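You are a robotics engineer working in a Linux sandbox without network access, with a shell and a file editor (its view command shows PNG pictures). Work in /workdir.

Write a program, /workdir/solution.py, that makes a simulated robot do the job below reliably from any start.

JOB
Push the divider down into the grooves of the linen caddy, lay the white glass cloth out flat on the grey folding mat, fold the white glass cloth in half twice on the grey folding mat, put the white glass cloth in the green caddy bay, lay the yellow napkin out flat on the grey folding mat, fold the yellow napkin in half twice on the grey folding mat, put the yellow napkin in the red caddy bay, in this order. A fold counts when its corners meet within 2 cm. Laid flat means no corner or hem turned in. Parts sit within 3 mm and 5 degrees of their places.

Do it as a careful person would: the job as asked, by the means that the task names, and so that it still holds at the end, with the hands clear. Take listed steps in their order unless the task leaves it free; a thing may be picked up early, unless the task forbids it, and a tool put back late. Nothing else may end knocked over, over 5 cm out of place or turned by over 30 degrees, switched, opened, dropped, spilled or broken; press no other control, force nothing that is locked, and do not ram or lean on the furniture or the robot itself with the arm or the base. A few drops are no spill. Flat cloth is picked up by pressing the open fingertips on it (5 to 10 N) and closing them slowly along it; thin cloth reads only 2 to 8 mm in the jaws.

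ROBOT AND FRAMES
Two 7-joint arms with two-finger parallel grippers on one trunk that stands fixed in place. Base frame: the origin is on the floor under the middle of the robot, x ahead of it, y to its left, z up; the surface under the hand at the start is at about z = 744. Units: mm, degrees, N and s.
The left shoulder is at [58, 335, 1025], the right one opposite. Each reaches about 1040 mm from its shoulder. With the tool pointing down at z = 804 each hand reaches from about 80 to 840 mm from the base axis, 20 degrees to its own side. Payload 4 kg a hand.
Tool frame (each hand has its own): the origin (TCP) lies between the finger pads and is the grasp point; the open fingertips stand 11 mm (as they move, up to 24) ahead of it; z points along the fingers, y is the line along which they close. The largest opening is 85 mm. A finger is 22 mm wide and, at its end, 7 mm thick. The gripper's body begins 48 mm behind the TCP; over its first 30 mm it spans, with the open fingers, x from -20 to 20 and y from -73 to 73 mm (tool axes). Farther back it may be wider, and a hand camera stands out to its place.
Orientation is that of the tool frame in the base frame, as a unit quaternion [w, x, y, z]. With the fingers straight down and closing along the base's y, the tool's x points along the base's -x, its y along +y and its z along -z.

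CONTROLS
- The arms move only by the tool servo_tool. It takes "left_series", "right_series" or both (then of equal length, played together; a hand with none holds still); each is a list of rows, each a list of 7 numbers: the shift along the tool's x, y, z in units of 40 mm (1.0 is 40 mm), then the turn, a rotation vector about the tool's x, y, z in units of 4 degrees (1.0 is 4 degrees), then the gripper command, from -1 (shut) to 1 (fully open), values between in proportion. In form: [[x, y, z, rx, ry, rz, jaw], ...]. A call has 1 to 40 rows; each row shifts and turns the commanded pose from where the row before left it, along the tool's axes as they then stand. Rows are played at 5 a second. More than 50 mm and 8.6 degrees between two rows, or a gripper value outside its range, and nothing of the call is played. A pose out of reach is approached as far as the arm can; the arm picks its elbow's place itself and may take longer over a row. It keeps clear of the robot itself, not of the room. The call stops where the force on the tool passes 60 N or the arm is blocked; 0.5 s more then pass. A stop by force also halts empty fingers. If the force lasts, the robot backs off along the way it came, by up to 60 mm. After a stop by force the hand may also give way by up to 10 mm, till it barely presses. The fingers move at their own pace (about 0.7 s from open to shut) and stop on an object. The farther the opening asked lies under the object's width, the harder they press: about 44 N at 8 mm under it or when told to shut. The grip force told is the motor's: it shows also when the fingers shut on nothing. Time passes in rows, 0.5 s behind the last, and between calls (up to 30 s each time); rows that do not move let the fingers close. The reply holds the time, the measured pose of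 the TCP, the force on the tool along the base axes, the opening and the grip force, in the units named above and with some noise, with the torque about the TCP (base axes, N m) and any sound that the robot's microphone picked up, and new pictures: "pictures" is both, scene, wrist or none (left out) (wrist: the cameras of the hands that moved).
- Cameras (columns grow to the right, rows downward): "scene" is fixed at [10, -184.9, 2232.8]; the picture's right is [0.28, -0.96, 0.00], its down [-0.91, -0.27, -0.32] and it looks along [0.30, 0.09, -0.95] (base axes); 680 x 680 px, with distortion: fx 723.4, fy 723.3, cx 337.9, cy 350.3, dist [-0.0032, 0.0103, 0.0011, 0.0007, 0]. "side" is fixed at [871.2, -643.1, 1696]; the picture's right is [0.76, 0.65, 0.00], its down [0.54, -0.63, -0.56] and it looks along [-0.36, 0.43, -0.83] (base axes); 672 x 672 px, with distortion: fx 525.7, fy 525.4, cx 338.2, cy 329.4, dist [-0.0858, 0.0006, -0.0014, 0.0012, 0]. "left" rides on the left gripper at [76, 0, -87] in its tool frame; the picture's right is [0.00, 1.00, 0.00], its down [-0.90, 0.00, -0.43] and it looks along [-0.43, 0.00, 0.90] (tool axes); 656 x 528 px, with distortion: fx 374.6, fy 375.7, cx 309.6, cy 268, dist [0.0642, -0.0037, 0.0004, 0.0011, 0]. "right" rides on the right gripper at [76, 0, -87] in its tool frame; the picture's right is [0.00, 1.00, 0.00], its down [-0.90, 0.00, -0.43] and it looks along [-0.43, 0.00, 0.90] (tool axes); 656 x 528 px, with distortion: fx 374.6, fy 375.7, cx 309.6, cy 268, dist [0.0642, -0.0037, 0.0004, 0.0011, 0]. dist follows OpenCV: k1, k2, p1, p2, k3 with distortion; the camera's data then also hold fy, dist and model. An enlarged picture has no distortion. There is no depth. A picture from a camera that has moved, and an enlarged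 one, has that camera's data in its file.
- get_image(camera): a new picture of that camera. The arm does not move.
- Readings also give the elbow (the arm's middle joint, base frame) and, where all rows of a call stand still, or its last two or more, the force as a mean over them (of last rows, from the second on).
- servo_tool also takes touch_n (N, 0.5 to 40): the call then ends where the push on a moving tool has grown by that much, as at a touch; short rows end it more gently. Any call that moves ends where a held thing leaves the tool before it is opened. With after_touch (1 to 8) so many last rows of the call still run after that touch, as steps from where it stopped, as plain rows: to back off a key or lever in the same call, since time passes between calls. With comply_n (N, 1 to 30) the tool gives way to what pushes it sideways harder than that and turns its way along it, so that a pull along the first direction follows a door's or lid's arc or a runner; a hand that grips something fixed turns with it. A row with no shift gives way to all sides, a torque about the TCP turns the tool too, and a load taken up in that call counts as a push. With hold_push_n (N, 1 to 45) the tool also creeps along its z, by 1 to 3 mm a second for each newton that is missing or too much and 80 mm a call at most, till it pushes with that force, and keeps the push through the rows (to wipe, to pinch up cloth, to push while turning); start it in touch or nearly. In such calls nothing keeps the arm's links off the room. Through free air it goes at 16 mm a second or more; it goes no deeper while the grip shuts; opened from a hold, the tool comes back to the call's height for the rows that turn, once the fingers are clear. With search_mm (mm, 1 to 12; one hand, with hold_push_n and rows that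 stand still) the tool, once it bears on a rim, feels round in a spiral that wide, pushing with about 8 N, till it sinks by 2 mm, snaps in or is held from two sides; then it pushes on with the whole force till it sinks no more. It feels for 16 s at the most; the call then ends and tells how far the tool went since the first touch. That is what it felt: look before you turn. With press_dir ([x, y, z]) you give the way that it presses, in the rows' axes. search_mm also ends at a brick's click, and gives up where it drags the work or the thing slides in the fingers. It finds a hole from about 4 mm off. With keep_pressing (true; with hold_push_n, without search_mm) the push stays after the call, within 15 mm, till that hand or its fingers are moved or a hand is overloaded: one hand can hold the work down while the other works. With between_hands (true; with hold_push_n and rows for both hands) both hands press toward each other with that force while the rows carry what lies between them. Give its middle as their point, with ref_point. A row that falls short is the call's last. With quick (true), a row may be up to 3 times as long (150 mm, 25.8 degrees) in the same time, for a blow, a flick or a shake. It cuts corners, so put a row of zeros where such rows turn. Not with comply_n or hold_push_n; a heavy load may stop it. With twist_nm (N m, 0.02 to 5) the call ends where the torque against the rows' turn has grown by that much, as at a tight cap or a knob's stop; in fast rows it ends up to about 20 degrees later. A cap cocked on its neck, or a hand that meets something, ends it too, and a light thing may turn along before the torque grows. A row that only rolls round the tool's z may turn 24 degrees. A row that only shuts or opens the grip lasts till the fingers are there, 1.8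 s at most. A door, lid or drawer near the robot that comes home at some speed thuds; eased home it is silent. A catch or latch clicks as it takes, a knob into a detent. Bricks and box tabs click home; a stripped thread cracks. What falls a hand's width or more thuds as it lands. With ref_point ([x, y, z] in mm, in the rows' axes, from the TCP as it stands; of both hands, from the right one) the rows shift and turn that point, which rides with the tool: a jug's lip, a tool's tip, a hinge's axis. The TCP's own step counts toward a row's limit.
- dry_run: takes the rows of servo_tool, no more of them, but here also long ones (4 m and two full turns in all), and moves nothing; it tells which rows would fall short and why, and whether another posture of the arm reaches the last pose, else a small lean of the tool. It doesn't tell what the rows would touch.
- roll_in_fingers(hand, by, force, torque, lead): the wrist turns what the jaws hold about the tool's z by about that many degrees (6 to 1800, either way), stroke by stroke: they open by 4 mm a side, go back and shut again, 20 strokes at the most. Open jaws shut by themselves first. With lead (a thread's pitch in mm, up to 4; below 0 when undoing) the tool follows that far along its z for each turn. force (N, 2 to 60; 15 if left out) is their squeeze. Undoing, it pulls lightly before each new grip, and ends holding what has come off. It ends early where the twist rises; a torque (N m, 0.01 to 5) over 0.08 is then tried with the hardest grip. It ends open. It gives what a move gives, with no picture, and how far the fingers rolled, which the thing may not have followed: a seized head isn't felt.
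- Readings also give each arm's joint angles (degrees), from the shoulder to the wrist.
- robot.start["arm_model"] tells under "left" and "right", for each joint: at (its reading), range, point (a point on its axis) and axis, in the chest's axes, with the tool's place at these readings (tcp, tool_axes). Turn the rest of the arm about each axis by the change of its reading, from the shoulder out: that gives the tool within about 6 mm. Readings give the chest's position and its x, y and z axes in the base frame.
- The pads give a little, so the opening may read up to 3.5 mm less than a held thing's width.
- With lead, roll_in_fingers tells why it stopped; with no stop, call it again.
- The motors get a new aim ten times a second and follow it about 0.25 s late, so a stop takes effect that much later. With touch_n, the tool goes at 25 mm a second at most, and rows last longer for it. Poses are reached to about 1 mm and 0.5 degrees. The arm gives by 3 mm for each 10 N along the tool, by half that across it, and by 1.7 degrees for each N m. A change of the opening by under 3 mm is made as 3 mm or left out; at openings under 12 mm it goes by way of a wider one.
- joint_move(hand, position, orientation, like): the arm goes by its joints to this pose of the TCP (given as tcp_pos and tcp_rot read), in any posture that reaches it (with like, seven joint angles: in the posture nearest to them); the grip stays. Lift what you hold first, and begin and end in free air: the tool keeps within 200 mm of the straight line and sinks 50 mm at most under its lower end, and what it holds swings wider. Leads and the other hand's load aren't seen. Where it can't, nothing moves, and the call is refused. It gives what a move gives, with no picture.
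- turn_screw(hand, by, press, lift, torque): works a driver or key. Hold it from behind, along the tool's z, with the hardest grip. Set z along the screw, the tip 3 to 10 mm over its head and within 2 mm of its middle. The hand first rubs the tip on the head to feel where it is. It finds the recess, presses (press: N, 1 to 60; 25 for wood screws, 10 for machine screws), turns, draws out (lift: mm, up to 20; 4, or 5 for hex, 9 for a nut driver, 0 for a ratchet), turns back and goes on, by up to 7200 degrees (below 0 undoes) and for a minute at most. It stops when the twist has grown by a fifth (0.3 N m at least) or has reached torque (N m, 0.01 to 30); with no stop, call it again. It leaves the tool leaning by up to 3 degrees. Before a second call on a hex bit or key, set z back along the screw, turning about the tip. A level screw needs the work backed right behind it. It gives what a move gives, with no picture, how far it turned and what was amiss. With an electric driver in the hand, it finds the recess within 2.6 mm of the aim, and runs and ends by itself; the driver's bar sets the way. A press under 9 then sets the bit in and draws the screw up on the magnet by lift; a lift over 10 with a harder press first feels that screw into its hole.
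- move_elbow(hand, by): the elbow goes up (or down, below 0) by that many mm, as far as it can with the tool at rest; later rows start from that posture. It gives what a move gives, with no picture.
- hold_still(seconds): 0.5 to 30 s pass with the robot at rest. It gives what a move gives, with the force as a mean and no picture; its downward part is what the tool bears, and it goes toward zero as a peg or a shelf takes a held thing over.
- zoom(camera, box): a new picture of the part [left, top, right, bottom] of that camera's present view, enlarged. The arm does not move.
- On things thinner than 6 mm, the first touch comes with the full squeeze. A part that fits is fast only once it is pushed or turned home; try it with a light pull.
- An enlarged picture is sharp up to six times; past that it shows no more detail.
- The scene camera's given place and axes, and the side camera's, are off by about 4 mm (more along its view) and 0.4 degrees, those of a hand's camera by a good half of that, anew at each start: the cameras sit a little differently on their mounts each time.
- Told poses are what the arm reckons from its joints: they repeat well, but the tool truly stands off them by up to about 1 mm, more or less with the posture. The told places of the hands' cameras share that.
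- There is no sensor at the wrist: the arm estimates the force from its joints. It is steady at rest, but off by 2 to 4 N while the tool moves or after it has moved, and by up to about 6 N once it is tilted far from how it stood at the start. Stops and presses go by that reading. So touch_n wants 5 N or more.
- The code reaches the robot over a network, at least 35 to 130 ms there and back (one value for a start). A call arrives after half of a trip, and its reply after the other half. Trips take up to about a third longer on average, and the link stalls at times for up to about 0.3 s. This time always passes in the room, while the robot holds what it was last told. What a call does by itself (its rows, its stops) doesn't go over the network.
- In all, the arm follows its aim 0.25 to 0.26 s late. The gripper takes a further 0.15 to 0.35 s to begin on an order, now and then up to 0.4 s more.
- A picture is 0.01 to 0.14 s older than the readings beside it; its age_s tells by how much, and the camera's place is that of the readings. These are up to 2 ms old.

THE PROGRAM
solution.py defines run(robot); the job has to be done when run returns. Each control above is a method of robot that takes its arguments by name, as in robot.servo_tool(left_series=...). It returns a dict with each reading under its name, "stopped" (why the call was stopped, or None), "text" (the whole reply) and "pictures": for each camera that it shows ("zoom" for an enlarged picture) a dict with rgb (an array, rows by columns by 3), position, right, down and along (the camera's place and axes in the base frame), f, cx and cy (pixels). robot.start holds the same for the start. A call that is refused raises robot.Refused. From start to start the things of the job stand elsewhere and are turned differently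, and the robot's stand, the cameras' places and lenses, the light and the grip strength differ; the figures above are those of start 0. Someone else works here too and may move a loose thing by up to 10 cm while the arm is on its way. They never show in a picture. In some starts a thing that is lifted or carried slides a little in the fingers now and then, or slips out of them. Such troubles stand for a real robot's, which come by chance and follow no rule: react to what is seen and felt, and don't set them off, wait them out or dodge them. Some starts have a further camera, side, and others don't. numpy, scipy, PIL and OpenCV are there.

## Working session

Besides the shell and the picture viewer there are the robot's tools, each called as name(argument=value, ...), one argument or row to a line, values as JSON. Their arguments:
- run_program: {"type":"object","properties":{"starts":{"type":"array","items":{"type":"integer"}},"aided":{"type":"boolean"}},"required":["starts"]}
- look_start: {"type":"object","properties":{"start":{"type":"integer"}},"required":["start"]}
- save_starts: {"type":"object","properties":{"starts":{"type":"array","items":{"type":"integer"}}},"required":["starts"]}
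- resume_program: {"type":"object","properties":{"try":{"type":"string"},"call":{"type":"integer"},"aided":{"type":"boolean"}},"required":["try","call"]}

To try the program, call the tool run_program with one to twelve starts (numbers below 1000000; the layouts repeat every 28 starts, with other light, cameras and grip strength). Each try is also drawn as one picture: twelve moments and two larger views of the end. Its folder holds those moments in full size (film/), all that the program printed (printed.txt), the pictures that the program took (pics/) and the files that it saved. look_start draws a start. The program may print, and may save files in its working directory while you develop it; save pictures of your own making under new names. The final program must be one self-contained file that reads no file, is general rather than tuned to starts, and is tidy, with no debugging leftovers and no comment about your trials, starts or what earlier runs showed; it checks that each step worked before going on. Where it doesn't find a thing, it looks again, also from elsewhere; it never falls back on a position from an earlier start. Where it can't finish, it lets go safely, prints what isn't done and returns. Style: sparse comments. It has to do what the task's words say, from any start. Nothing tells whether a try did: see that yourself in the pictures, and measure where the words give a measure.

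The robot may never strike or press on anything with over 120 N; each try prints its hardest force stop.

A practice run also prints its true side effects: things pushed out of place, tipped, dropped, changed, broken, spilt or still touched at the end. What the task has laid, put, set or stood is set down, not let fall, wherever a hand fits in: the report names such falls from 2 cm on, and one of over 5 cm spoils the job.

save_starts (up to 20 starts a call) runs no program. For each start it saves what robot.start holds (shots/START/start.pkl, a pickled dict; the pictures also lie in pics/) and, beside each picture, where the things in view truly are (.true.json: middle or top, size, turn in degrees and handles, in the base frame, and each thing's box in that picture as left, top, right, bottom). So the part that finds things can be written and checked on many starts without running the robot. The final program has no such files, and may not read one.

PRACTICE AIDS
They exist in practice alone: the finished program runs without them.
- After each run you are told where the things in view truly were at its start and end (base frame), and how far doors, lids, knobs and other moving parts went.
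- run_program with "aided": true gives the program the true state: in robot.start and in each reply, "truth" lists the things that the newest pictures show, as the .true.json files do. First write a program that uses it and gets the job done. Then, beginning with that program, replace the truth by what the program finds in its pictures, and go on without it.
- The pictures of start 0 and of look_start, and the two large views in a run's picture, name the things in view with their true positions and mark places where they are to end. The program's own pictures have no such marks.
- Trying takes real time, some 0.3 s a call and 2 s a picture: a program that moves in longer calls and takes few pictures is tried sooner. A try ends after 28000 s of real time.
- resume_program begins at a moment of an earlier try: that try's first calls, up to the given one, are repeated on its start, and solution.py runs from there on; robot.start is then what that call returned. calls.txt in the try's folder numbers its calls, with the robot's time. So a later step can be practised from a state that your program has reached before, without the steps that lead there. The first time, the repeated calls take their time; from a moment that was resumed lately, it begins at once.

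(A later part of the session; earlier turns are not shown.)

```bash
cd /workdir; cat src/motion.py src/room.py
```

```text
import contextlib
import itertools
import math
from dataclasses import dataclass

import cv2
import numpy as np
from scipy import interpolate, ndimage, optimize
from scipy.spatial.transform import Rotation

HANDS = ("left", "right")
SIDE = {"left": 1.0, "right": -1.0}
OTHER = {"left": "right", "right": "left"}
X, Y, UP = np.eye(3)
TIP = 24.0
SHUT, EMPTY, OPEN = 0.0, 0.8, 85.0
CAMERA = np.array([76.0, 0.0, -87.0])

TABLE, MAT_TOP, CADDY_FLOOR, CADDY_RIM = 740.0, 744.0, 747.0, 782.0
MAT_SIZE, CADDY_HALF, BAY_HALF = np.array([350, 430]), np.array([203, 118]), np.array([93, 107])
BAY_OFFSET, FLOOR_GAP, FLOOR_HALF = 100.0, 13.1, 101.1
DIVIDER_FOOT, DIVIDER_HALF, DIVIDER_HEIGHT = 746.0, 108.5, 70.0
DIVIDER_OUTLINE = np.array([[-108.5, 0, 0], [108.5, 0, 0], [108.5, 0, 42], [41, 0, 70], [-41, 0, 70], [-108.5, 0, 42]])
RIM_SAMPLES = np.array([12, 5, 6, 6, 6, 5])


class Trouble(Exception):
    """The job can't go on."""


class Misfold(Exception):
    """The cloth has to be laid out anew."""


def norm(v):
    return float(np.linalg.norm(v))


def unit(v):
    return np.asarray(v, float) / max(norm(v), 1e-9)


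def at(p, z):
    return np.array([p[0], p[1], z], float)


def flat(v):
    return at(v, 0.0)


def left_of(v):
    return np.cross(UP, v)


def heading(v):
    return math.degrees(math.atan2(v[1], v[0]))


def toward(degrees):
    return np.array([math.cos(math.radians(degrees)), math.sin(math.radians(degrees)), 0.0])


def outward(v):
    """The sense of a line that points ahead or to the left."""
    return v if v @ toward(50) > 0 else -v


def turned(axis, degrees):
    return Rotation.from_rotvec(unit(axis) * math.radians(degrees)).as_matrix()


def upright(yaw):
    """Fingers down; at yaw 180 they close along y with the camera on the far side."""
    return turned(UP, yaw) @ np.diag([-1.0, 1.0, -1.0])


def leaned(frame, way, degrees):
    """The frame with its wrist tipped toward a level direction."""
    return turned(np.cross(UP, way), degrees) @ frame


def split(frame, h):
    """Lean (a rotation vector) and yaw, in the span that this arm's last joint covers."""
    back = -frame[:, 2]
    lean = unit(np.cross(UP, back)) * math.acos(np.clip(back[2], -1, 1))
    level = Rotation.from_rotvec(-lean).as_matrix() @ frame
    seam = -SIDE[h] * 30
    return lean, (heading(-level[:, 0]) - seam) % 360 + seam


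def blend(a, b, t, h):
    (lean_a, yaw_a), (lean_b, yaw_b) = split(a, h), split(b, h)
    lean = Rotation.from_rotvec(lean_a + (lean_b - lean_a) * t).as_matrix()
    return lean @ upright(yaw_a + (yaw_b - yaw_a) * t)


def angle_between(a, b):
    return math.degrees(Rotation.from_matrix(a.T @ b).magnitude())


def closing_along(way, near_yaw=180.0):
    return upright((heading(way) - near_yaw) % 180 - 90 + near_yaw)


def tips_ahead(opening):
    return TIP - 13 * (opening / OPEN) ** 2.5


class Arms:
    def __init__(self, robot):
        self.robot = robot
        self.now = dict(robot.start)
        self.opening = {h: 85.0 for h in HANDS}
        chest = np.array(robot.start["chest position"], float)
        self.shoulder, self.span, self.hand_length = {}, {}, {}
        for h in HANDS:
            model = robot.start["arm_model"][h]
            points = np.array(model["point"], float)
            self.shoulder[h] = chest + points[1]
            self.span[h] = norm(points[3] - points[1]) + norm(points[5] - points[3])
            self.hand_length[h] = norm(model["tcp"] - points[5])

    def call(self, control, **arguments):
        reply = getattr(self.robot, control)(**arguments)
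        self.now.update(reply)
        return reply

    def place(self, h):
        return np.array(self.now[h + "_tcp_pos"], float)

    def frame(self, h):
        w, x, y, z = self.now[h + "_tcp_rot"]
        return Rotation.from_quat([x, y, z, w]).as_matrix()

    def tip(self, h):
        return self.place(h) + TIP * self.frame(h)[:, 2]

    def width(self, h):
        return self.now[h + "_width"]

    def force(self, h):
        return np.array(self.now[h + "_ft_force"], float)

    def spare_reach(self, h, place, frame):
        wrist = place - self.hand_length[h] * frame[:, 2]
        return self.span[h] - 12 - norm(wrist - self.shoulder[h])

    def out_of_reach(self, h, place, frame, margin):
        """By how much the wrist would be too far from the shoulder, or too near."""
        spare = self.spare_reach(h, place, frame)
        return max(0, margin - spare, margin + spare - self.span[h] + 262)

    def rows(self, h, poses):
        p, f = self.place(h), self.frame(h)
        rows = []
        for q, g, opening in poses:
            turn = Rotation.from_matrix(f.T @ g).as_rotvec(degrees=True)
            rows.append([*map(float, f.T @ (q - p) / 40), *map(float, turn / 4), opening / 42.5 - 1])
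            p, f = q, g
        return rows

    def follow(self, paths, step=40.0, turn=7.0, **options):
        """Plays lists of (place, frame, opening), equally long for both hands, cut into rows."""
        last = {h: (self.place(h), self.frame(h)) for h in paths}
        poses = {h: [] for h in paths}
        for i in range(len(next(iter(paths.values())))):
            count = 1
            for h, path in paths.items():
                (p, f), (q, g, _) = last[h], path[i]
                swing = sum(angle_between(blend(f, g, t, h), blend(f, g, t + 0.5, h)) for t in (0, 0.5))
                count = max(count, math.ceil(norm(q - p) / step), math.ceil(swing / turn))
            for h, path in paths.items():
                (p, f), (q, g, opening) = last[h], path[i]
                poses[h] += [(p + (q - p) * k / count, blend(f, g, k / count, h), opening)
                             for k in range(1, count + 1)]
                last[h] = q, g
        total = len(next(iter(poses.values())))
        for i in range(0, total, 40):
            series = {h + "_series": self.rows(h, poses[h][i:i + 40]) for h in poses}
            reply = self.call("servo_tool", **series, **options)
            for h in poses:
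                self.opening[h] = poses[h][i:i + 40][-1][2]
            if reply["stopped"]:
                break
        return reply

    def pose(self, h, place=None, frame=None, opening=None):
        return (self.place(h) if place is None else np.asarray(place, float),
                self.frame(h) if frame is None else frame,
                self.opening[h] if opening is None else float(opening))

    def move(self, goals, **options):
        return self.follow({h: [self.pose(h, *goal)] for h, goal in goals.items()}, **options)

    def shift(self, hands, by, **options):
        return self.move({h: (self.place(h) + by,) for h in hands}, **options)

    def grip(self, hands, opening):
        return self.move({h: (None, None, opening) for h in hands})

    def drawn_in(self, h, place, frame):
        """The place, or the nearest on the level way to the shoulder that the arm reaches."""
        back = unit(flat(self.shoulder[h] - place))
        while self.spare_reach(h, place, frame) < 3 and norm(flat(place - self.shoulder[h])) > 200:
            place = place + back * 5
        return place

    def travel(self, goals, height=870.0, **options):
        """Up, across and down, to (place, frame, opening) of each hand."""
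        paths = {}
        for h, goal in goals.items():
            ends = self.pose(h), self.pose(h, *goal)
            paths[h] = [(self.drawn_in(h, at(p, max(p[2], height)), f), f, w) for p, f, w in ends] + [ends[1]]
        return self.follow(paths, **options)

    def press(self, hands, push, rows=4):
        return self.follow({h: [self.pose(h)] * rows for h in hands}, hold_push_n=push)

    def drag(self, h, point, by, push=8.0, step=4.0, frame=None):
        """Presses the shut fingertips on a point and draws them along one leg or several."""
        frame = self.reaching(h, point, closing_along(by) if frame is None else frame)
        self.travel({h: (point + UP * 30 - TIP * frame[:, 2], frame, SHUT)}, 830)
        self.shift([h], -UP * 27)
        self.press([h], push, 5)
        for leg in np.reshape(by, (-1, 3)):
            self.shift([h], leg, step=step, hold_push_n=push)
        self.shift([h], UP * 35)

    def pinch(self, spots, push=8.0):
        """Presses the open fingertips on cloth and shuts them slowly; a spot is (start, end, frame, opening)."""
        def pose(h, done=0.0, lift=0.0):
            start, end, frame, opening = spots[h]
            width = min(opening + (13 - opening) * done, widest[h])
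            return start + (end - start) * (1 - width / opening) + lift - tips_ahead(width) * frame[:, 2], frame, width

        middle, widest = np.mean([spot[0] for spot in spots.values()], 0), dict.fromkeys(spots, OPEN)
        self.travel({h: pose(h, 0, UP * 28 + unit(flat(spots[h][0] - middle)) * 15) for h in spots}, 830)
        self.follow({h: [pose(h, 0, UP * 22), pose(h, 0, UP * 3)] for h in spots})
        self.press(spots, push)
        sunk = {h: self.place(h) - pose(h)[0] for h in spots}
        for _ in range(4):
            paths = {h: [pose(h, done / 5, sunk[h]) for done in range(1, 6)] for h in spots}
            if not self.follow(paths, hold_push_n=push)["stopped"]:
                break
            widest = {h: max(13, self.width(h)) for h in spots}
            self.opening.update(widest)
            self.press(spots, push)
        if push > 10:
            self.press(spots, 4, 3)
        self.grip(spots, SHUT)
        for _ in range(2):
            if weak := [h for h in spots if self.now[h + "_finger_force"] < 15]:
                self.move({h: (None, None, min(4, self.width(h) + 2)) for h in weak})
                self.grip(weak, SHUT)

    def take(self, spots, push=8.0, thickest=OPEN):
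        """Pinches; a hand that gets a bunch tries again, one that gets nothing tries farther in."""
        middle = np.mean([spot[1] for spot in spots.values()], 0)
        for tries_left in (2, 1, 0):
            self.pinch(spots, push)
            shifts = {h: unit(flat(middle - spots[h][0])) * 4 * (self.width(h) < EMPTY)
                      for h in spots if not EMPTY <= self.width(h) < thickest}
            if not shifts or not tries_left:
                return
            spots = {h: (spots[h][0] + by, spots[h][1] + by, *spots[h][2:]) for h, by in shifts.items()}
            self.spread(spots, 46)

    def spread(self, hands, opening, outward=0.0):
        """Opens the fingers while they press, which smooths the pinched cloth out again."""
        self.press(hands, 8)
        widths = *range(14, opening, 8), opening, opening
        self.follow({h: [self.pose(h, self.place(h) + SIDE[h] * Y * w * outward, None, w) for w in widths]
                     for h in hands}, hold_push_n=8)
        self.shift(hands, UP * 35)

    def reaching(self, h, tip, frame):
        """The frame, leaned toward or away from the shoulder as far as it takes to reach the point."""
        inward = unit(flat(self.shoulder[h] - tip))
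        for lean in sorted(range(-24, 40, 2), key=abs):
            leaning = leaned(frame, inward, lean)
            if not self.out_of_reach(h, tip - TIP * leaning[:, 2], leaning, 3):
                return leaning
        return frame

    def unwind(self, h, place):
        """Goes by the joints to the place, elbow up and fingers down."""
        x, y, z, w = Rotation.from_matrix(upright(180)).as_quat()
        self.call("joint_move", hand=h, position=[float(v) for v in place],
                  orientation=[float(v) for v in (w, x, y, z)], like=[-25, 15, -30, 95, 8, 72, -10])


class Pair:
    """Both hands with cloth between them, moved as one."""

    def __init__(self, arms, lean=0.0):
        self.arms = arms
        left, right = (flat(arms.tip(h)) for h in HANDS)
        self.middle, self.line, self.gap = (left + right) / 2, unit(left - right), norm(left - right)
        self.frames = {h: leaned(arms.frame(h), left_of(self.line), -lean) for h in HANDS}

    def poses(self, middle, line, lean=0.0, opening=SHUT):
        """The wrists lean about their line as asked, and farther where the reach takes it."""
        turn = turned(UP, heading(line) - heading(self.line))
        tips = {h: middle + SIDE[h] * line * self.gap / 2 for h in HANDS}
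        for lean in np.arange(lean, 45):
            frames = {h: leaned(turn @ self.frames[h], left_of(line), lean) for h in HANDS}
            poses = {h: (tips[h] - TIP * frames[h][:, 2], frames[h], opening) for h in HANDS}
            if min(self.arms.spare_reach(h, *poses[h][:2]) for h in HANDS) > 3:
                break
        return poses

    def follow(self, stations, **options):
        poses = [self.poses(*station) for station in stations]
        reply = self.arms.follow({h: [pose[h] for pose in poses] for h in HANDS}, **options)
        return not reply["stopped"] and self.holds()

    def holds(self):
        return min(self.arms.width(h) for h in HANDS) >= EMPTY

    def carry(self, stations, **options):
        """Follows the stations; if the cloth slips from a hand, the other lays it down."""
        if not self.follow(stations, **options):
            tips = [self.arms.tip(h) for h in HANDS]
            self.follow([(at(np.mean(tips, 0), 752), unit(flat(tips[0] - tips[1])))], step=15)
            self.arms.grip(HANDS, 40)
            self.arms.shift(HANDS, UP * 50)
            raise Misfold


class Room:
    """The robot with what it knows of the mat and the caddy."""

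    def __init__(self, robot):
        self.arms = Arms(robot)
        self.eyes = Eyes(self.arms)
        self.mat = self.caddy = self.edge = None

    def get_bearings(self):
        for h in HANDS:
            self.arms.unwind(h, (430, SIDE[h] * 330, 1020))
        for middle in ((560, 0), (480, -100), (620, 100)):
            self.eyes.survey(middle)
            views = self.eyes.balance()
            mat = self.eyes.find_mat(views)
            if mat is None:
                continue
            self.caddy = self.caddy or Caddy.spot(views[::-1], mat - 400 * Y)
            pictures = [self.eyes.look("right", mat + toward(yaw) * 50, 400, yaw).picture for yaw in (90, 180, 270)]
            self.mat = self.eyes.calibrate("right", mat, pictures)
            if self.mat is not None and self.caddy:
                self.edge = self.eyes.table_edge(views, self.mat)
                self.park("right")
                self.eyes.calibrate("left", self.mat, [self.eyes.overview("left", self.mat + Y * 120, 560).picture])
                self.park("left")
                return
        raise Trouble("the mat or the caddy can't be found")

    def find_caddy(self, aside=0.0, opening=OPEN, filled=False):
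        """Measures the caddy anew with the right hand's camera."""
        for height in (330, 330, 520, 330):
            point = self.caddy.middle - self.caddy.line * 70 + self.caddy.to_green * aside
            view = self.eyes.look("right", point, height, heading(self.caddy.line) + 180, opening)
            rough = Caddy.spot([view], self.caddy.middle, filled)
            fit = rough and rough.refined(view)
            self.caddy = fit or rough or self.caddy
            if (fit or filled and rough) and height < 400:
                return self.caddy
        raise Trouble("the caddy can't be found")

    def park(self, h):
        place = np.array([430, self.mat[1] + SIDE[h] * 400, 980])
        if norm(self.arms.place(h) - place) > 10:
            self.arms.travel({h: (place, upright(180), OPEN)})
            if max(abs(self.arms.now[h + "_joint angles"][i]) for i in (2, 4)) > 50:
                self.arms.unwind(h, place)

    def withdraw(self):
        """Sets down what the hands still hold, opens them and lifts them clear."""
        arms = self.arms
        for h in HANDS:
            with contextlib.suppress(arms.robot.Refused):
                if arms.opening[h] == SHUT and arms.width(h) >= EMPTY:
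                    arms.move({h: (at(arms.place(h), TABLE + TIP),)}, step=10, touch_n=6)
                arms.grip([h], OPEN)
                arms.move({h: (at(arms.place(h), max(arms.place(h)[2], 930)),)})
```

```bash
cd /workdir; cat src/divider.py; sed -n '/^class Outline/,$p' src/sight.py
```

```text
def standing(way):
    return np.c_[way, left_of(way), UP]


class Hold:
    """A hand's pose on the divider, in the board's axes (along, across, up) from the middle of its foot."""

    def __init__(self, arms, h, place, frame):
        self.arms, self.h, self.place, self.frame = arms, h, np.array(place, float), frame

    def pose(self, foot, axes, opening=SHUT):
        return foot + axes @ self.place, axes @ self.frame, opening

    def goal(self, *pose):
        return {self.h: self.pose(*pose)}

    def foot(self):
        return self.arms.place(self.h) - self.arms.frame(self.h) @ self.frame.T @ self.place

    def firm(self):
        return 4 < self.arms.width(self.h) < 11

    def close(self, **options):
        stages = [self.arms.pose(self.h, opening=w) for w in (40, 32, 24, 18, 13, SHUT, SHUT)]
        self.arms.follow({self.h: stages}, **options)
        return self.firm()

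    def let_go(self):
        self.arms.grip([self.h], 50)
        self.arms.shift([self.h], UP * 70)


class Divider:
    """Takes the divider from where it stands or has fallen and seats it in the caddy's grooves."""

    def __init__(self, room):
        self.room, self.arms, self.eyes = room, room.arms, room.eyes
        self.near = room.mat + X * 235
        self.untouched = True

    def fit(self):
        for _ in range(7):
            foot, axes = self.find()
            self.near, self.untouched = foot, False
            if abs(axes[2, 1]) > 0.5:
                self.set_up(foot, axes)
            elif hold := self.pick(foot, axes):
                if axes[2, 2] < 0.999:
                    self.stand_on_mat(hold)
                elif self.insert(hold) and self.press_home():
                    return
        raise Trouble("the divider won't go into its grooves")

    def find(self):
        views = []
        for i, offset in enumerate(((-140, -70), (20, -70), (-110, 30), (-60, -130), (-180, -30))):
            views.append(self.eyes.look("right", self.near + at(offset, 0), 420, 270))
            if i == 0 and not self.untouched:
                continue
            score, foot, axes = locate_divider(views[-3:], self.room.caddy, self.near, 130 + 10 * i, i == 0, i)
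            if score < 0.59 - 0.03 * i:
                continue
            way = outward(axes[:, 0])
            axes = np.c_[way, np.cross(axes[:, 2], way), axes[:, 2]]
            if axes[2, 2] < 0.999:
                return foot, axes
            view = self.eyes.look("right", foot + left_of(way) * 130 - way * 75, 350, heading(way) + 180)
            score, foot, axes = locate_divider([view], self.room.caddy, foot, 15, True)
            if score > 0.57:
                return foot, standing(outward(axes[:, 0]))
        raise Trouble("the divider can't be found")

    def plan(self, foot, axes):
        """The least slanted hold in reach; tipping the board a little toward the robot gains reach."""
        options = itertools.product(range(0, 21), range(0, 51, 5), (0, 15, 30))
        for tip, lean, offset in sorted(options, key=lambda o: o[0] / 3 + (o[1] / 40) ** 2 + o[2] / 40):
            hold = Hold(self.arms, "right", (-offset, 0, 57), leaned(upright(180), -X, lean))
            tipped = turned(-axes[:, 0], tip) @ axes
            if self.arms.spare_reach("right", *hold.pose(foot, tipped)[:2]) > 3:
                return hold, tipped
        raise Trouble("the divider is out of reach")

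    def pick(self, foot, axes):
        arms = self.arms
        hold, tipped = self.plan(foot, axes)
        up = tipped[:, 2]
        arms.travel(hold.goal(foot + up * 45, tipped, 50), 890)
        blocked = arms.move(hold.goal(foot, tipped, 50), touch_n=14)["stopped"]
        if blocked or not hold.close():
            hold.let_go()
            return None
        arms.move(hold.goal(foot + up * 30, tipped), step=10)
        place, frame, _ = hold.pose(at(foot - X * 30, 812), standing(unit(flat(axes[:, 0]))))
        arms.move({"right": (arms.drawn_in("right", place, frame), frame)}, step=20)
        return hold if hold.firm() else None

    def stand_on_mat(self, hold):
        self.near, axes = self.room.mat - Y * 20, standing(toward(70))
        if self.carry(hold, self.near + UP * 75, axes):
            self.arms.move(hold.goal(self.near - UP * 8, axes), step=5, touch_n=6)
        hold.let_go()

    def carry(self, hold, foot, axes):
        """Carries the board high enough to clear the caddy if it droops; if it slips out, it lies a little way back."""
        start = hold.foot()
        self.arms.travel(hold.goal(foot, axes), 935, step=30)
        if not hold.firm():
            way_back = flat(start - hold.foot())
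            self.near = hold.foot() + unit(way_back) * min(80, norm(way_back))
        return hold.firm()

    def set_up(self, foot, axes):
        """The right hand lifts the lying board by its edges, the left takes it over and stands it on the mat."""
        arms, up = self.arms, axes[:, 2]
        face = axes[:, 1] * np.sign(axes[2, 1])
        axes = np.c_[np.cross(face, up), face, up]
        edges = Hold(arms, "right", (0, 12, 35), -np.c_[X, UP, Y])
        arms.travel(edges.goal(foot + face * 30, axes, OPEN), 890)
        if arms.move(edges.goal(foot - face * 12, axes, OPEN), step=5, touch_n=6)["stopped"]:
            arms.shift(["right"], face * 5)
        arms.grip(["right"], SHUT)
        if not 64 < arms.width("right") < 74:
            arms.grip(["right"], OPEN)
            arms.shift(["right"], UP * 70)
            clear = unit(flat(self.room.mat - foot)) * 70
            arms.drag("right", foot + up * 35 + face * 7, clear, 6, 8)
            self.near = foot + clear
            return
        edges.place = (arms.place("right") - foot) @ axes
        foot, axes = np.array([480, self.room.mat[1] / 2, 850]), turned(X, -45) @ standing(-X)
        faces = Hold(arms, "left", (-75, 0, 42), upright(0))
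        arms.travel(edges.goal(foot, axes), 880)
        self.near = edges.foot()
        arms.travel(faces.goal(foot + axes[:, 2] * 70, axes, 45), 950)
        arms.move(faces.goal(foot, axes, 45), step=15)
        faces.close(comply_n=6)
        if arms.width("left") > 4:
            arms.grip(["right"], OPEN)
            arms.shift(["right"], axes[:, 1] * 90)
            self.room.park("right")
            self.stand_on_mat(Hold(arms, "left", (75, 0, 42), upright(180)))
            self.room.park("left")
        else:
            faces.let_go()
            self.room.park("left")
            lying = turned(X, -90) @ standing(-X)
            arms.travel(edges.goal(self.room.mat + UP * 30, lying))
            arms.move(edges.goal(self.room.mat - UP * 10, lying), step=5, touch_n=6)
            arms.move({"right": (arms.place("right") + UP * 2, None, OPEN)})
            self.near = edges.foot()

    def insert(self, hold):
        """One end goes into its groove and against the wall, then the other end follows."""
        arms, caddy = self.arms, self.room.caddy
        if not self.carry(hold, at(caddy.middle, 880), standing(caddy.line)):
            hold.let_go()
            return False
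        caddy = self.room.find_caddy(35, SHUT)

        def goal(along, depth, tilt):
            axes = turned(left_of(caddy.line), tilt) @ standing(caddy.line)
            corner = at(caddy.middle, CADDY_RIM - depth) + caddy.line * (DIVIDER_HALF + along)
            return hold.goal(corner - axes[:, 0] * DIVIDER_HALF, axes)

        steps = (((-2.5, -80, 3), {}), ((-2.5, 8, 3), {"touch_n": 10}), ((3.0, 8, 3), {"step": 3}),
                 ((2.0, 8, 0), {"turn": 1, "touch_n": 12}), ((2.0, 33, 0), {"touch_n": 12}))
        for (along, depth, tilt), options in steps:
            self.near = hold.foot()
            if not hold.firm():
                hold.let_go()
                return False
            if along == 3.0:
                depth = min(depth, CADDY_RIM - hold.foot()[2] + 5)
            arms.move(goal(along, depth, tilt), **options)
        down = [float(c) for c in arms.frame("right").T @ -UP]
        arms.follow({"right": [arms.pose("right")] * 8}, hold_push_n=18, press_dir=down)
        if hold.firm() and hold.foot()[2] > CADDY_RIM - 7:
            arms.shift(["right"], UP * 45)
            self.stand_on_mat(hold)
            return False
        hold.let_go()
        return True

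    def press_home(self):
        arms, caddy = self.arms, self.room.caddy
        seated = DIVIDER_FOOT + DIVIDER_HEIGHT
        arms.travel({"right": (at(caddy.middle, seated + TIP + 30), closing_along(caddy.line), SHUT)})
        if arms.shift(["right"], -UP * 38, step=6, touch_n=6)["stopped"]:
            arms.press(["right"], 28, 8)
        top = arms.tip("right")[2]
        arms.shift(["right"], UP * 60)
        return abs(top - seated) < 2.5
class Outline:
    """The largest piece of one cloth's colour, as points on a level."""

    def __init__(self, view, kind, points, among):
        self.view, self.kind, patch = view, kind, Patch([view], points)
        blob = patch.blob(kind, among)
        self.points = patch.points[blob]
        self.cell = norm(patch.points[1, 0] - patch.points[0, 0]) ** 2
        self.area = len(self.points) * self.cell
        self.whole = blob.any() and ndimage.binary_erosion(patch.seen, iterations=2)[blob].mean() > 0.999

    def middle(self):
        return self.points.mean(0)

    def axis(self, near):
        """The direction of the sides that run most nearly along near."""
        angle = cv2.minAreaRect(self.points[:, :2].astype(np.float32))[2]
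        return max((toward(angle + 90 * k) for k in range(4)), key=lambda way: way @ near)

    def corners(self, way):
        """Near left, near right, far right and far left, looking along way."""
        diagonals = [s * way + t * left_of(way) for s, t in ((-1, 1), (-1, -1), (1, -1), (1, 1))]
        return np.array([self.points[np.argsort(self.points @ d)[-3:]].mean(0) + d for d in diagonals])

    def corner_angle(self, corner):
        return 360 * self.cell * np.sum(np.linalg.norm(self.points - corner, axis=1) < 20) / (math.pi * 20 ** 2)

    def spans(self, way, band):
        """Its lengths along way in three bands: on the right, in the middle and on the left."""
        s, t = (self.points @ np.c_[way, left_of(way)]).T
        return [np.ptp(s[abs(t - place) < band / 2]) for place in np.linspace(t.min() + band / 2, t.max() - band / 2, 3)]

    def edge(self, point, way, half):
        """Where a band through the point leaves the cloth."""
        ahead, aside = ((self.points - point) @ np.c_[way, left_of(way)]).T
        return point + way * np.percentile(ahead[abs(aside) < abs(aside).min() + half], 99.7)

    def ledge(self, point, out):
        """How far lower layers stand out beyond the top one, whose edge shows as a fine dark step."""
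        rim, steps = self.edge(point, out, 6), 0
        for tilt in range(-16, 17, 2):
            way = turned(UP, tilt) @ out
            patch = Patch([self.view], grid(rim - way * 20, (24, 18), rim[2], 0.5, way))
            inside = ndimage.binary_erosion(patch.mask[self.kind], np.ones((13, 1)), border_value=1)
            slope = ndimage.gaussian_filter1d(patch.logs[..., :2].sum(-1), 1.6, 0, order=1)
            drop = np.mean(np.clip(-slope, -0.03, 0.04) * inside, 1)
            steps = np.maximum(steps, drop - ndimage.median_filter(drop, 25, mode="mirror").clip(0))
        peaks = (steps == ndimage.maximum_filter(steps, 11)) & (steps > max(0.014, 0.6 * steps[:86].max()))
        return max(42 - np.flatnonzero(peaks[4:88]) / 2, default=0.0)


class Caddy:
    """Its middle, the line of its grooves and the way from its middle to the green bay."""

    def __init__(self, middle, to_green):
        self.middle = at(middle, CADDY_FLOOR)
        self.to_green = unit(flat(to_green))
        self.line = outward(left_of(self.to_green))

    def bay(self, colour):
        return self.middle + self.to_green * BAY_OFFSET * (1 if colour == "green" else -1)

    def off_walls(self, points):
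        offsets = abs((points - self.middle) @ np.c_[self.to_green, self.line]) - CADDY_HALF + 4
        return abs(offsets.max(-1))

    @classmethod
    def spot(cls, views, around, filled=False):
        def score(patch):
            patch.mask["green"] |= patch.mask["white"] & filled
            green, red = (patch.share(colour, (174, 2 * FLOOR_HALF)) for colour in ("green", "red"))
            return np.roll(green, -20, 0) + np.roll(red, 20, 0)

        share, middle, to_green = best_pose(views, around, 380, CADDY_FLOOR, BAY_OFFSET / 20, range(0, 360, 4), score)
        return cls(middle, to_green) if share > 0.7 else None

    def refined(self, view):
        """Fits the pose to the borders of the two coloured floors."""
        fit = self
        for reach in (12.0, 3.0):
            marks = []
            for colour, sign, weights in (("green", 1, (1, -1, 0)), ("red", -1, (-0.3, 1, 0))):
                inward = -sign * fit.to_green
                sides = [(fit.middle - inward * FLOOR_GAP, inward, 90, -FLOOR_GAP)]
                sides += [(fit.bay(colour) + s * fit.line * FLOOR_HALF, s * fit.line, 65, FLOOR_HALF) for s in (1, -1)]
                for middle, out, half, distance in sides:
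                    marks.append((edge_points(view, middle, out, half, colour, "any", weights, reach), out, distance))
            if min(len(marks[i][0]) + len(marks[i + 3][0]) for i in range(3)) < 8:
                return None
            x, y, turn = robust(lambda p: np.concatenate(
                [(points - at(p, 0)) @ turned(UP, p[2]) @ out - distance for points, out, distance in marks]),
                np.r_[fit.middle[:2], 0])
            fit = Caddy((x, y), turned(UP, turn) @ fit.to_green)
        return fit


def board_poses(p):
    """Feet and axes (along, across, up) for rows of x, y, lowest z, yaw, pitch and roll."""
    axes = Rotation.from_euler("ZYX", p[:, 3:], degrees=True).as_matrix()
    corners = DIVIDER_OUTLINE @ axes.transpose(0, 2, 1)
    feet = p[:, :3] - axes[:, :, 2] * (DIVIDER_HEIGHT / 2, DIVIDER_HEIGHT / 2, 0)
    feet[:, 2] += 4 * abs(axes[:, 2, 1]) - corners[..., 2].min(1)
    return feet, axes


def board_fit(view, feet, axes, gap):
    """For each pose, how well the divider's outline runs between dark brown and something else."""
    corners = feet[:, None] + DIVIDER_OUTLINE @ axes.transpose(0, 2, 1)
    start = view.pixels(corners)
    sides = np.roll(start, -1, 1) - start
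    out = sides[..., ::-1] * (1, -1)
    out *= np.sign((out * start).sum((1, 2), keepdims=True)) / (np.linalg.norm(out, axis=-1, keepdims=True) + 1e-6)
    thickness = abs(((view.pixels(corners + 4 * axes[:, None, :, 1]) - start) * out).sum(-1, keepdims=True))
    side, t = np.divmod(np.cumsum(np.repeat(1 / RIM_SAMPLES, RIM_SAMPLES)) - 0.03, 1)
    side = side.astype(int)
    rim = (start + out * thickness)[:, side] + sides[:, side] * t[:, None]
    outer = np.log(view.sample(rim + out[:, side] * gap))
    inner = np.log(view.sample(rim - out[:, side] * np.minimum(gap, thickness[:, side] + 2)))
    r, g, b = np.moveaxis(inner, -1, 0)
    brown = np.minimum.reduce([r - g - 0.08, 0.85 - r + g, g - b - 0.02, 0.4 - g]).clip(0, 0.1) * 10
    return (brown * np.tanh(1.5 * np.linalg.norm(outer - inner, axis=-1))).mean(1)


def locate_divider(views, caddy, around, reach, standing, seed=0):
    """Score, foot and axes of the divider, however it stands or lies."""
    def misfit(p, gap):
        feet, axes = board_poses(p.T)
        in_wall = np.all([caddy.off_walls(feet + axes[:, :, 0] * along) < 14 for along in (-45, 45)], 0)
        behind = (feet[:, 0] > caddy.middle[0] + 185) & (abs(feet[:, 1] - caddy.middle[1]) < 220)
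        return 0.5 * (in_wall | behind) - np.mean([board_fit(view, feet, axes, gap) for view in views], 0)

    def search(bounds, gap, size, rounds):
        return optimize.differential_evolution(misfit, bounds, (gap,), "rand1bin", rounds, size, tol=0, polish=False,
                                               recombination=0.9, mutation=(0.2, 0.6), seed=seed, vectorized=True,
                                               updating="deferred")

    def polish(p):
        slack = np.array([7, 7, 3, 4, 8, 10]) * (1, 1, p[4] != 0, 1, p[4] != 0, p[5] != 0)
        return search(np.c_[p - slack, p + slack], 1.5, 25, 80)

    place = [(c - reach, c + reach) for c in around[:2]]
    kinds = [[(745, 745), (0, 180), (0, 0), (0, 0)]]
    if not standing:
        kinds += [[(739, 749), (0, 180), (-22, 22), (0, 0)]]
        kinds += [[(739, 749), (yaw, yaw + 180), (-22, 22), (60, 120)] for yaw in (0, 180)]
    fit = min((polish(search(place + kind, 4, 70, 150).x) for kind in kinds), key=lambda fit: fit.fun)
    feet, axes = board_poses(fit.x[None])
    return -fit.fun, feet[0], axes[0]
```

```bash
cd /workdir; cat dev/ex.py; python3 dev/ex.py; cat dev/hooks.py; cat dev/e56.py; cat dev/f9.sh; nproc
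```

```text
import sys,glob,pickle; sys.path.insert(0,'/workdir')
from solution import *
def load(n):
    v=View(n['view']['picture'],n['view']['mount'],n['view']['grey'])
    o=Outline.__new__(Outline); o.points=n['points'].astype(float); o.cell=2.25; o.area=len(o.points)*2.25; o.view=v; o.kind=n['colour']; return o
R=[]
for d in sorted(glob.glob('/workdir/runs/05[89]_start*')+glob.glob('/workdir/runs/06[0-9]_start*')):
    N=[pickle.load(open(f,'rb')) for f in sorted(glob.glob(d+'/note*.pkl'))]
    for i,n in enumerate(N):
        if n['tag']!='spots' or 'view' not in N[i-1]: continue
        nx=[m for m in N[i+1:] if m['tag']=='see']
        if not nx: continue
        C=nx[0]['C']; sp=max(norm(p-q) for p in C for q in C)
        o=load(N[i-1]); S,E=n['extra'][:2]; line=o.axis(toward(14))
        first=[m for m in N[:i] if m['tag']=='see' and m['colour']==n['colour']]
        w=nx[0]['way']; G=(C-C.mean(0))@np.array([-w,-left_of(w)]).T if w is not None else None
        R.append(dict(run=d.split('/')[-1].replace('_start',':'),colour=n['colour'],sp=sp,G=G,o=o,E=E,S=S,line=line,C=n['C']))
pickle.dump(R,open('/workdir/dev/strips.pkl','wb'))
for col in ('white','yellow'):
    for r in sorted((r for r in R if r['colour']==col),key=lambda r:r['sp']):
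        o=r['o']; way=-left_of(r['line']); p=at(r['E']+r['line']*30,746)
        print(col[0],r['run'].ljust(7),'%3.0f'%r['sp'],[o.ledge(p+way*k,-r['line']) for k in (-18,0,18)],'E-corner %.1f'%((r['E']-r['C'][2:].mean(0))@r['line']),'top-low %.1f'%((r['C'][:2].mean(0)-r['C'][2:].mean(0))@r['line']))
w 060:14   10 [np.float64(2.5), np.float64(3.0), np.float64(3.0)] E-corner -15.5 top-low -6.1
w 062:3    10 [np.float64(3.0), np.float64(3.0), np.float64(3.0)] E-corner -16.0 top-low -3.9
w 060:4    11 [np.float64(17.5), np.float64(17.5), np.float64(16.5)] E-corner -14.6 top-low -3.2
w 062:18   12 [np.float64(15.5), np.float64(15.0), np.float64(14.0)] E-corner -14.2 top-low -5.1
w 062:10   12 [np.float64(3.0), np.float64(3.0), np.float64(3.0)] E-corner -15.5 top-low -5.8
w 058:8    12 [0.0, np.float64(15.0), np.float64(13.5)] E-corner -14.8 top-low -3.8
w 059:15   12 [np.float64(10.5), np.float64(10.5), np.float64(9.0)] E-corner -17.9 top-low -12.8
w 059:13   13 [np.float64(12.0), np.float64(12.0), np.float64(11.0)] E-corner -14.9 top-low -7.7
w 062:8    13 [np.float64(13.5), np.float64(13.5), np.float64(13.0)] E-corner -12.9 top-low -5.7
w 058:15   13 [np.float64(3.0), np.float64(17.5), np.float64(16.5)] E-corner -17.1 top-low -3.4
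w 060:17   14 [0.0, np.float64(12.0), np.float64(11.5)] E-corner -16.3 top-low -5.7
w 060:12   14 [np.float64(12.5), np.float64(12.5), np.float64(12.0)] E-corner -15.8 top-low -7.8
w 058:24   14 [np.float64(14.0), np.float64(13.5), np.float64(12.5)] E-corner -15.6 top-low -7.0
w 062:0    14 [np.float64(3.0), np.float64(3.0), np.float64(2.5)] E-corner -14.5 top-low -5.6
w 059:24   15 [np.float64(16.0), np.float64(15.5), np.float64(14.5)] E-corner -13.5 top-low -3.5
w 062:13   15 [0.0, 0.0, np.float64(2.5)] E-corner -14.6 top-low -5.4
w 060:18   15 [np.float64(17.0), np.float64(16.5), np.float64(15.5)] E-corner -14.3 top-low -3.4
w 058:11   15 [np.float64(3.0), np.float64(3.0), np.float64(3.0)] E-corner -14.7 top-low -5.1
w 058:5    16 [np.float64(3.0), np.float64(3.0), np.float64(11.5)] E-corner -17.8 top-low -6.3
w 059:11   16 [np.float64(3.0), np.float64(3.0), np.float64(3.0)] E-corner -13.8 top-low -6.7
w 060:6    16 [np.float64(2.0), np.float64(13.0), np.float64(12.0)] E-corner -15.2 top-low -7.8
w 062:6    16 [np.float64(3.0), np.float64(3.0), np.float64(3.0)] E-corner -14.8 top-low -6.7
w 060:19   16 [np.float64(3.0), np.float64(3.0), np.float64(3.5)] E-corner -15.8 top-low -3.5
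w 058:13   17 [0.0, np.float64(15.0), 0.0] E-corner -16.3 top-low -5.8
w 058:10   17 [np.float64(2.5), np.float64(3.0), np.float64(3.0)] E-corner -15.0 top-low -5.4
w 060:1    17 [0.0, np.float64(12.5), np.float64(11.5)] E-corner -15.0 top-low -8.1
w 059:7    17 [np.float64(3.0), np.float64(2.5), np.float64(3.0)] E-corner -14.8 top-low -3.5
w 059:2    17 [np.float64(16.5), np.float64(16.0), np.float64(15.5)] E-corner -17.0 top-low -6.6
w 059:15   17 [np.float64(2.5), np.float64(16.0), np.float64(3.0)] E-corner -16.3 top-low -3.8
w 060:16   17 [np.float64(2.5), 0.0, np.float64(3.0)] E-corner -14.2 top-low -8.0
w 060:20   18 [np.float64(3.0), np.float64(3.5), np.float64(3.5)] E-corner -16.1 top-low -9.0
w 059:22   18 [np.float64(3.5), np.float64(3.5), np.float64(3.0)] E-corner -19.8 top-low -7.1
w 060:3    18 [np.float64(3.0), np.float64(14.0), np.float64(13.5)] E-corner -14.0 top-low -6.0
w 059:5    18 [np.float64(3.0), np.float64(3.0), np.float64(3.0)] E-corner -16.3 top-low -3.9
w 058:2    19 [np.float64(15.5), np.float64(15.5), np.float64(14.5)] E-corner -15.7 top-low -4.8
w 060:21   19 [np.float64(3.0), np.float64(3.0), np.float64(3.0)] E-corner -15.2 top-low -4.1
w 062:23   19 [np.float64(3.0), np.float64(3.0), np.float64(3.5)] E-corner -16.1 top-low -5.5
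w 058:9    20 [np.float64(3.0), np.float64(3.0), np.float64(3.0)] E-corner -15.1 top-low -1.2
w 059:11   21 [np.float64(15.0), np.float64(15.0), np.float64(3.0)] E-corner -17.8 top-low -7.6
w 059:10   22 [np.float64(3.0), np.float64(3.0), np.float64(3.0)] E-corner -13.8 top-low -3.0
w 062:27   23 [np.float64(2.5), np.float64(12.0), np.float64(11.5)] E-corner -22.4 top-low -11.9
w 059:9    24 [np.float64(3.0), np.float64(3.0), np.float64(3.0)] E-corner -22.4 top-low -7.5
w 059:9    25 [np.float64(3.0), np.float64(3.0), np.float64(3.0)] E-corner -18.2 top-low -0.4
w 058:7    28 [np.float64(2.5), np.float64(2.5), np.float64(3.0)] E-corner -15.1 top-low -4.7
w 062:25   36 [np.float64(3.0), np.float64(3.0), np.float64(3.0)] E-corner -13.8 top-low -3.6
w 060:3    45 [np.float64(2.5), np.float64(3.0), np.float64(3.0)] E-corner -10.2 top-low -4.3
w 059:8    54 [np.float64(17.5), np.float64(17.0), np.float64(16.5)] E-corner -14.7 top-low -4.6
w 059:8    56 [np.float64(20.5), np.float64(20.0), np.float64(18.5)] E-corner -15.9 top-low -2.8
w 059:0    57 [np.float64(2.5), np.float64(2.5), np.float64(18.0)] E-corner -16.4 top-low -1.5
w 059:11   78 [np.float64(19.5), np.float64(19.0), np.float64(3.0)] E-corner -17.1 top-low -4.4
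w 062:8   114 [np.float64(10.5), np.float64(10.5), np.float64(10.0)] E-corner -13.0 top-low -9.0
w 062:1   125 [0.0, 0.0, np.float64(11.5)] E-corner -13.3 top-low -6.5
w 060:17  132 [np.float64(7.5), np.float64(6.5), np.float64(5.5)] E-corner -4.9 top-low 3.6
w 058:0   137 [np.float64(2.5), np.float64(3.0), np.float64(3.0)] E-corner -14.6 top-low -7.3
w 058:22  225 [np.float64(3.5), np.float64(3.0), np.float64(3.5)] E-corner -15.2 top-low -9.3
y 059:5     7 [0.0, 0.0, 0.0] E-corner -12.1 top-low 14.4
y 060:12    7 [0.0, 0.0, 0.0] E-corner -8.7 top-low -4.0
y 061:21    9 [0.0, 0.0, 0.0] E-corner -10.1 top-low -2.1
y 059:0    12 [0.0, 0.0, 0.0] E-corner -9.1 top-low -4.4
y 059:2    13 [0.0, np.float64(15.0), np.float64(13.0)] E-corner -8.5 top-low -4.6
y 059:9    13 [0.0, 0.0, 0.0] E-corner -10.6 top-low -3.5
y 059:8    14 [np.float64(15.0), np.float64(13.0), np.float64(11.0)] E-corner -10.2 top-low -8.4
y 059:22   15 [0.0, 0.0, np.float64(18.5)] E-corner -7.4 top-low 2.0
y 060:18   16 [0.0, 0.0, 0.0] E-corner -10.0 top-low -4.6
y 062:0    17 [0.0, 0.0, 0.0] E-corner -8.7 top-low -4.7
y 060:20   17 [0.0, 0.0, 0.0] E-corner -8.0 top-low -4.6
y 059:24   17 [0.0, 0.0, 0.0] E-corner -10.6 top-low -6.4
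y 059:15   17 [np.float64(13.5), 0.0, 0.0] E-corner -14.2 top-low -5.2
y 062:6    17 [0.0, 0.0, 0.0] E-corner -8.9 top-low -3.8
y 061:1    18 [0.0, np.float64(14.5), np.float64(13.0)] E-corner -9.9 top-low -5.2
y 061:19   18 [0.0, 0.0, 0.0] E-corner -10.8 top-low -3.1
y 060:6    18 [0.0, 0.0, 0.0] E-corner -10.5 top-low -4.2
y 059:24   19 [0.0, 0.0, np.float64(12.0)] E-corner -11.2 top-low -5.8
y 059:13   19 [0.0, 0.0, 0.0] E-corner -13.1 top-low -6.1
y 061:9    20 [0.0, 0.0, 0.0] E-corner -8.5 top-low -2.3
y 062:13   20 [0.0, 0.0, 0.0] E-corner -8.5 top-low -4.2
y 061:13   21 [0.0, 0.0, 0.0] E-corner -9.2 top-low -3.8
y 059:24   21 [0.0, 0.0, 0.0] E-corner -9.0 top-low -4.4
y 062:10   21 [0.0, np.float64(12.0), np.float64(9.0)] E-corner -5.5 top-low -3.8
y 059:13   22 [0.0, 0.0, 0.0] E-corner -12.5 top-low -5.0
y 061:2    22 [0.0, np.float64(13.5), np.float64(11.0)] E-corner -6.4 top-low -4.5
y 061:7    23 [0.0, 0.0, 0.0] E-corner -8.2 top-low -4.1
y 059:15   23 [0.0, 0.0, 0.0] E-corner -11.1 top-low -6.3
y 060:17   23 [0.0, 0.0, 0.0] E-corner -8.2 top-low -3.0
y 060:19   24 [0.0, 0.0, 0.0] E-corner -9.1 top-low -3.3
y 061:12   24 [0.0, 0.0, 0.0] E-corner -8.2 top-low -4.0
y 061:4    24 [0.0, 0.0, 0.0] E-corner -7.2 top-low -3.9
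y 061:0    25 [0.0, 0.0, 0.0] E-corner -6.0 top-low -3.0
y 061:5    27 [0.0, 0.0, 0.0] E-corner -11.8 top-low -5.8
y 060:1    28 [0.0, 0.0, 0.0] E-corner -9.5 top-low -6.1
y 059:7    28 [0.0, np.float64(17.0), 0.0] E-corner -11.4 top-low -1.5
y 060:14   32 [np.float64(16.5), 0.0, 0.0] E-corner -12.9 top-low -7.8
y 061:3    33 [np.float64(18.5), np.float64(16.0), 0.0] E-corner -11.3 top-low -4.0
y 058:15   34 [np.float64(31.5), 0.0, 0.0] E-corner -11.1 top-low -7.9
y 060:16   35 [0.0, 0.0, 0.0] E-corner -6.5 top-low -4.7
y 060:4    36 [0.0, 0.0, 0.0] E-corner -9.3 top-low -3.3
y 059:7    37 [0.0, 0.0, 0.0] E-corner -10.4 top-low -2.6
y 062:3    37 [0.0, 0.0, 0.0] E-corner -7.6 top-low -4.5
y 060:3    38 [0.0, 0.0, 0.0] E-corner -18.0 top-low -9.8
y 060:21   42 [0.0, 0.0, 0.0] E-corner -10.2 top-low -2.0
y 058:7    42 [0.0, 0.0, 0.0] E-corner -9.7 top-low -5.8
y 059:0    45 [0.0, 0.0, 0.0] E-corner -9.8 top-low -10.2
y 058:2    76 [0.0, 0.0, 0.0] E-corner -22.6 top-low -31.0
y 058:11  134 [0.0, 0.0, 0.0] E-corner -4.5 top-low -4.1
y 058:8   151 [0.0, 0.0, 0.0] E-corner -13.3 top-low -10.7
y 058:10  152 [0.0, 0.0, np.float64(7.0)] E-corner -8.7 top-low -7.0
y 058:0   158 [0.0, 0.0, 0.0] E-corner -8.5 top-low -8.4
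y 058:13  162 [0.0, 0.0, 0.0] E-corner -8.9 top-low -6.9
y 059:8   220 [0.0, 0.0, 0.0] E-corner -7.2 top-low -4.6
y 058:24  224 [0.0, 0.0, 0.0] E-corner -6.2 top-low -6.8
y 058:5   225 [0.0, 0.0, 0.0] E-corner -10.9 top-low -8.3
y 058:9   234 [0.0, 0.0, 0.0] E-corner -11.3 top-low -19.5
y 058:22  241 [np.float64(3.0), 0.0, 0.0] E-corner -16.4 top-low -23.6
y 062:8   295 [0.0, 0.0, 0.0] E-corner -7.6 top-low -3.4

def wrap(cls, name, after=None, before=None):
    f = getattr(cls, name)
    def g(self, *a, **k):
        if before: before(self, *a, **k)
        r = f(self, *a, **k)
        if after: after(self, r, *a, **k)
        return r
    setattr(cls, name, g)
CUR = {}
def _init(c, r, room, linen): c.colour = linen.colour; CUR['c'] = c
wrap(Cloth, '__init__', _init)
wrap(Eyes, 'overview', lambda e, r, *a, **k: CUR.update(view=r))
wrap(Cloth, 'see', lambda c, r, *a: note(c, 'see', CUR['view'], c.outline))
def _take(b, spots, push=8.0, *a):
    if push == 24: note(CUR['c'], 'spots', spots['left'][0], spots['right'][0])
wrap(Arms, 'take', None, _take)
wrap(Arms, 'pinch', lambda b, r, *a, **k: log('  pinch', grips(b)))
wrap(Arms, 'drag', None, lambda b, h, p, by, *a, **k: log('  drag', h, I(by)))
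def _flat(c, r):
    C = c.corners(); log('flat?', I(np.linalg.norm(C - np.roll(C, -1, 0), axis=1)), round(c.share(), 3), I([c.outline.corner_angle(p) for p in C]), 'OK' if r else 'NO')
wrap(Cloth, 'lies_flat', _flat)
def _judge(c, r, slack=1.0):
    o = c.outline; way = o.axis(c.way)
    log('judge', slack, 'E', I(c.ledges()), 'L', I(np.array(o.spans(way, 40)) - c.breadth / 2), 'W', I(np.array(o.spans(left_of(way), 40)) - c.depth / 2), round(4 * c.share(), 2), 'OK' if r else 'REDO')
wrap(Cloth, 'corners_meet', _judge)
wrap(Cloth, 'even_out', None, lambda c: log('ledges', I(c.ledges()), 'one', c.one_layer))
wrap(Cloth, 'take_out', lambda c, r: log('TAKEN OUT'))
wrap(Cloth, 'open_out', lambda c, r: log('OPENED'))
def _nose(c, r): note(c, 'gripped'); r or log('THIN NOSE')
wrap(Cloth, 'grip_nose', _nose)
wrap(Cloth, 'carry', lambda c, r, *a: note(c, 'released'))
wrap(Cloth, 'put_away', lambda c, r: r and log('DONE', c.colour, round(c.arms.now['clock'])))
wrap(Cloth, 'fold_across', lambda c, r: log('strip ok'))
wrap(Cloth, 'square_up', lambda c, r, line: log('spans', np.round(np.array(c.outline.spans(-left_of(line), 36)) - c.breadth, 1)))
wrap(Divider, 'find', lambda d, r: log('divider at', I(r[0]), I(r[1][:, 2] * 100), round(d.arms.now['clock'])))
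wrap(Divider, 'press_home', lambda d, r: log('divider home', r, round(d.arms.now['clock'])))
LIMIT = [760]
def _limit(c, *a):
    if c.arms.now['clock'] > LIMIT[0] - (170 if c.colour == 'white' else 0): raise Trouble('time')
wrap(Cloth, 'hang_and_drape', None, _limit)
_ti = Trouble.__init__
def _tlog(self, *a): log('TROUBLE', *a); Exception.__init__(self, *a)
Trouble.__init__ = _tlog
def _mlog(self, *a): log('REDO misfold'); Exception.__init__(self, *a)
Misfold.__init__ = _mlog
def true_ab(c):
    C = corners(c.arms, c.colour); return (C - C.mean(0)) @ np.array([-c.way, -left_of(c.way)]).T
def true_fan(c):
    g = true_ab(c)[:, 1]; return (g[0] + g[3] - g[1] - g[2]) / 2

FORCE = {'white': (25, 8, 23), 'yellow': (0, 27, 10, 14)}
_cm = Cloth.corners_meet
def _forced(c, slack=1.0):
    r = _cm(c, slack)
    if slack > 1 and startno() % 28 in FORCE[c.colour] and not getattr(c, 'forced', 0) and c.arms.now['clock'] < (400 if c.colour == 'white' else 600):
        c.forced = 1; log('FORCED'); return False
    return r
Cloth.corners_meet = _forced
LIMIT[0] = 670
#!/bin/bash
for n in $2; do d=/workdir/runs/$1_start$n; echo "=== $n"; grep -E "flat\?|judge|REDO|DONE|TROUBLE|divider home|THIN|SPREAD|FORCED|TAKEN|OPENED|ledges|!!|SHORT|VARIANT|gapL" $d/log.txt | grep -v "gripped\|released\|spots" | sed -e 's/^\[[0-9]*\] //' -e 's/ see / /' -e 's/, / /g' -e 's/ at \[[-0-9 ]*\]//' -e 's/\[\[[][ 0-9-]*\]\]//' | cut -c1-120; done
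2
```

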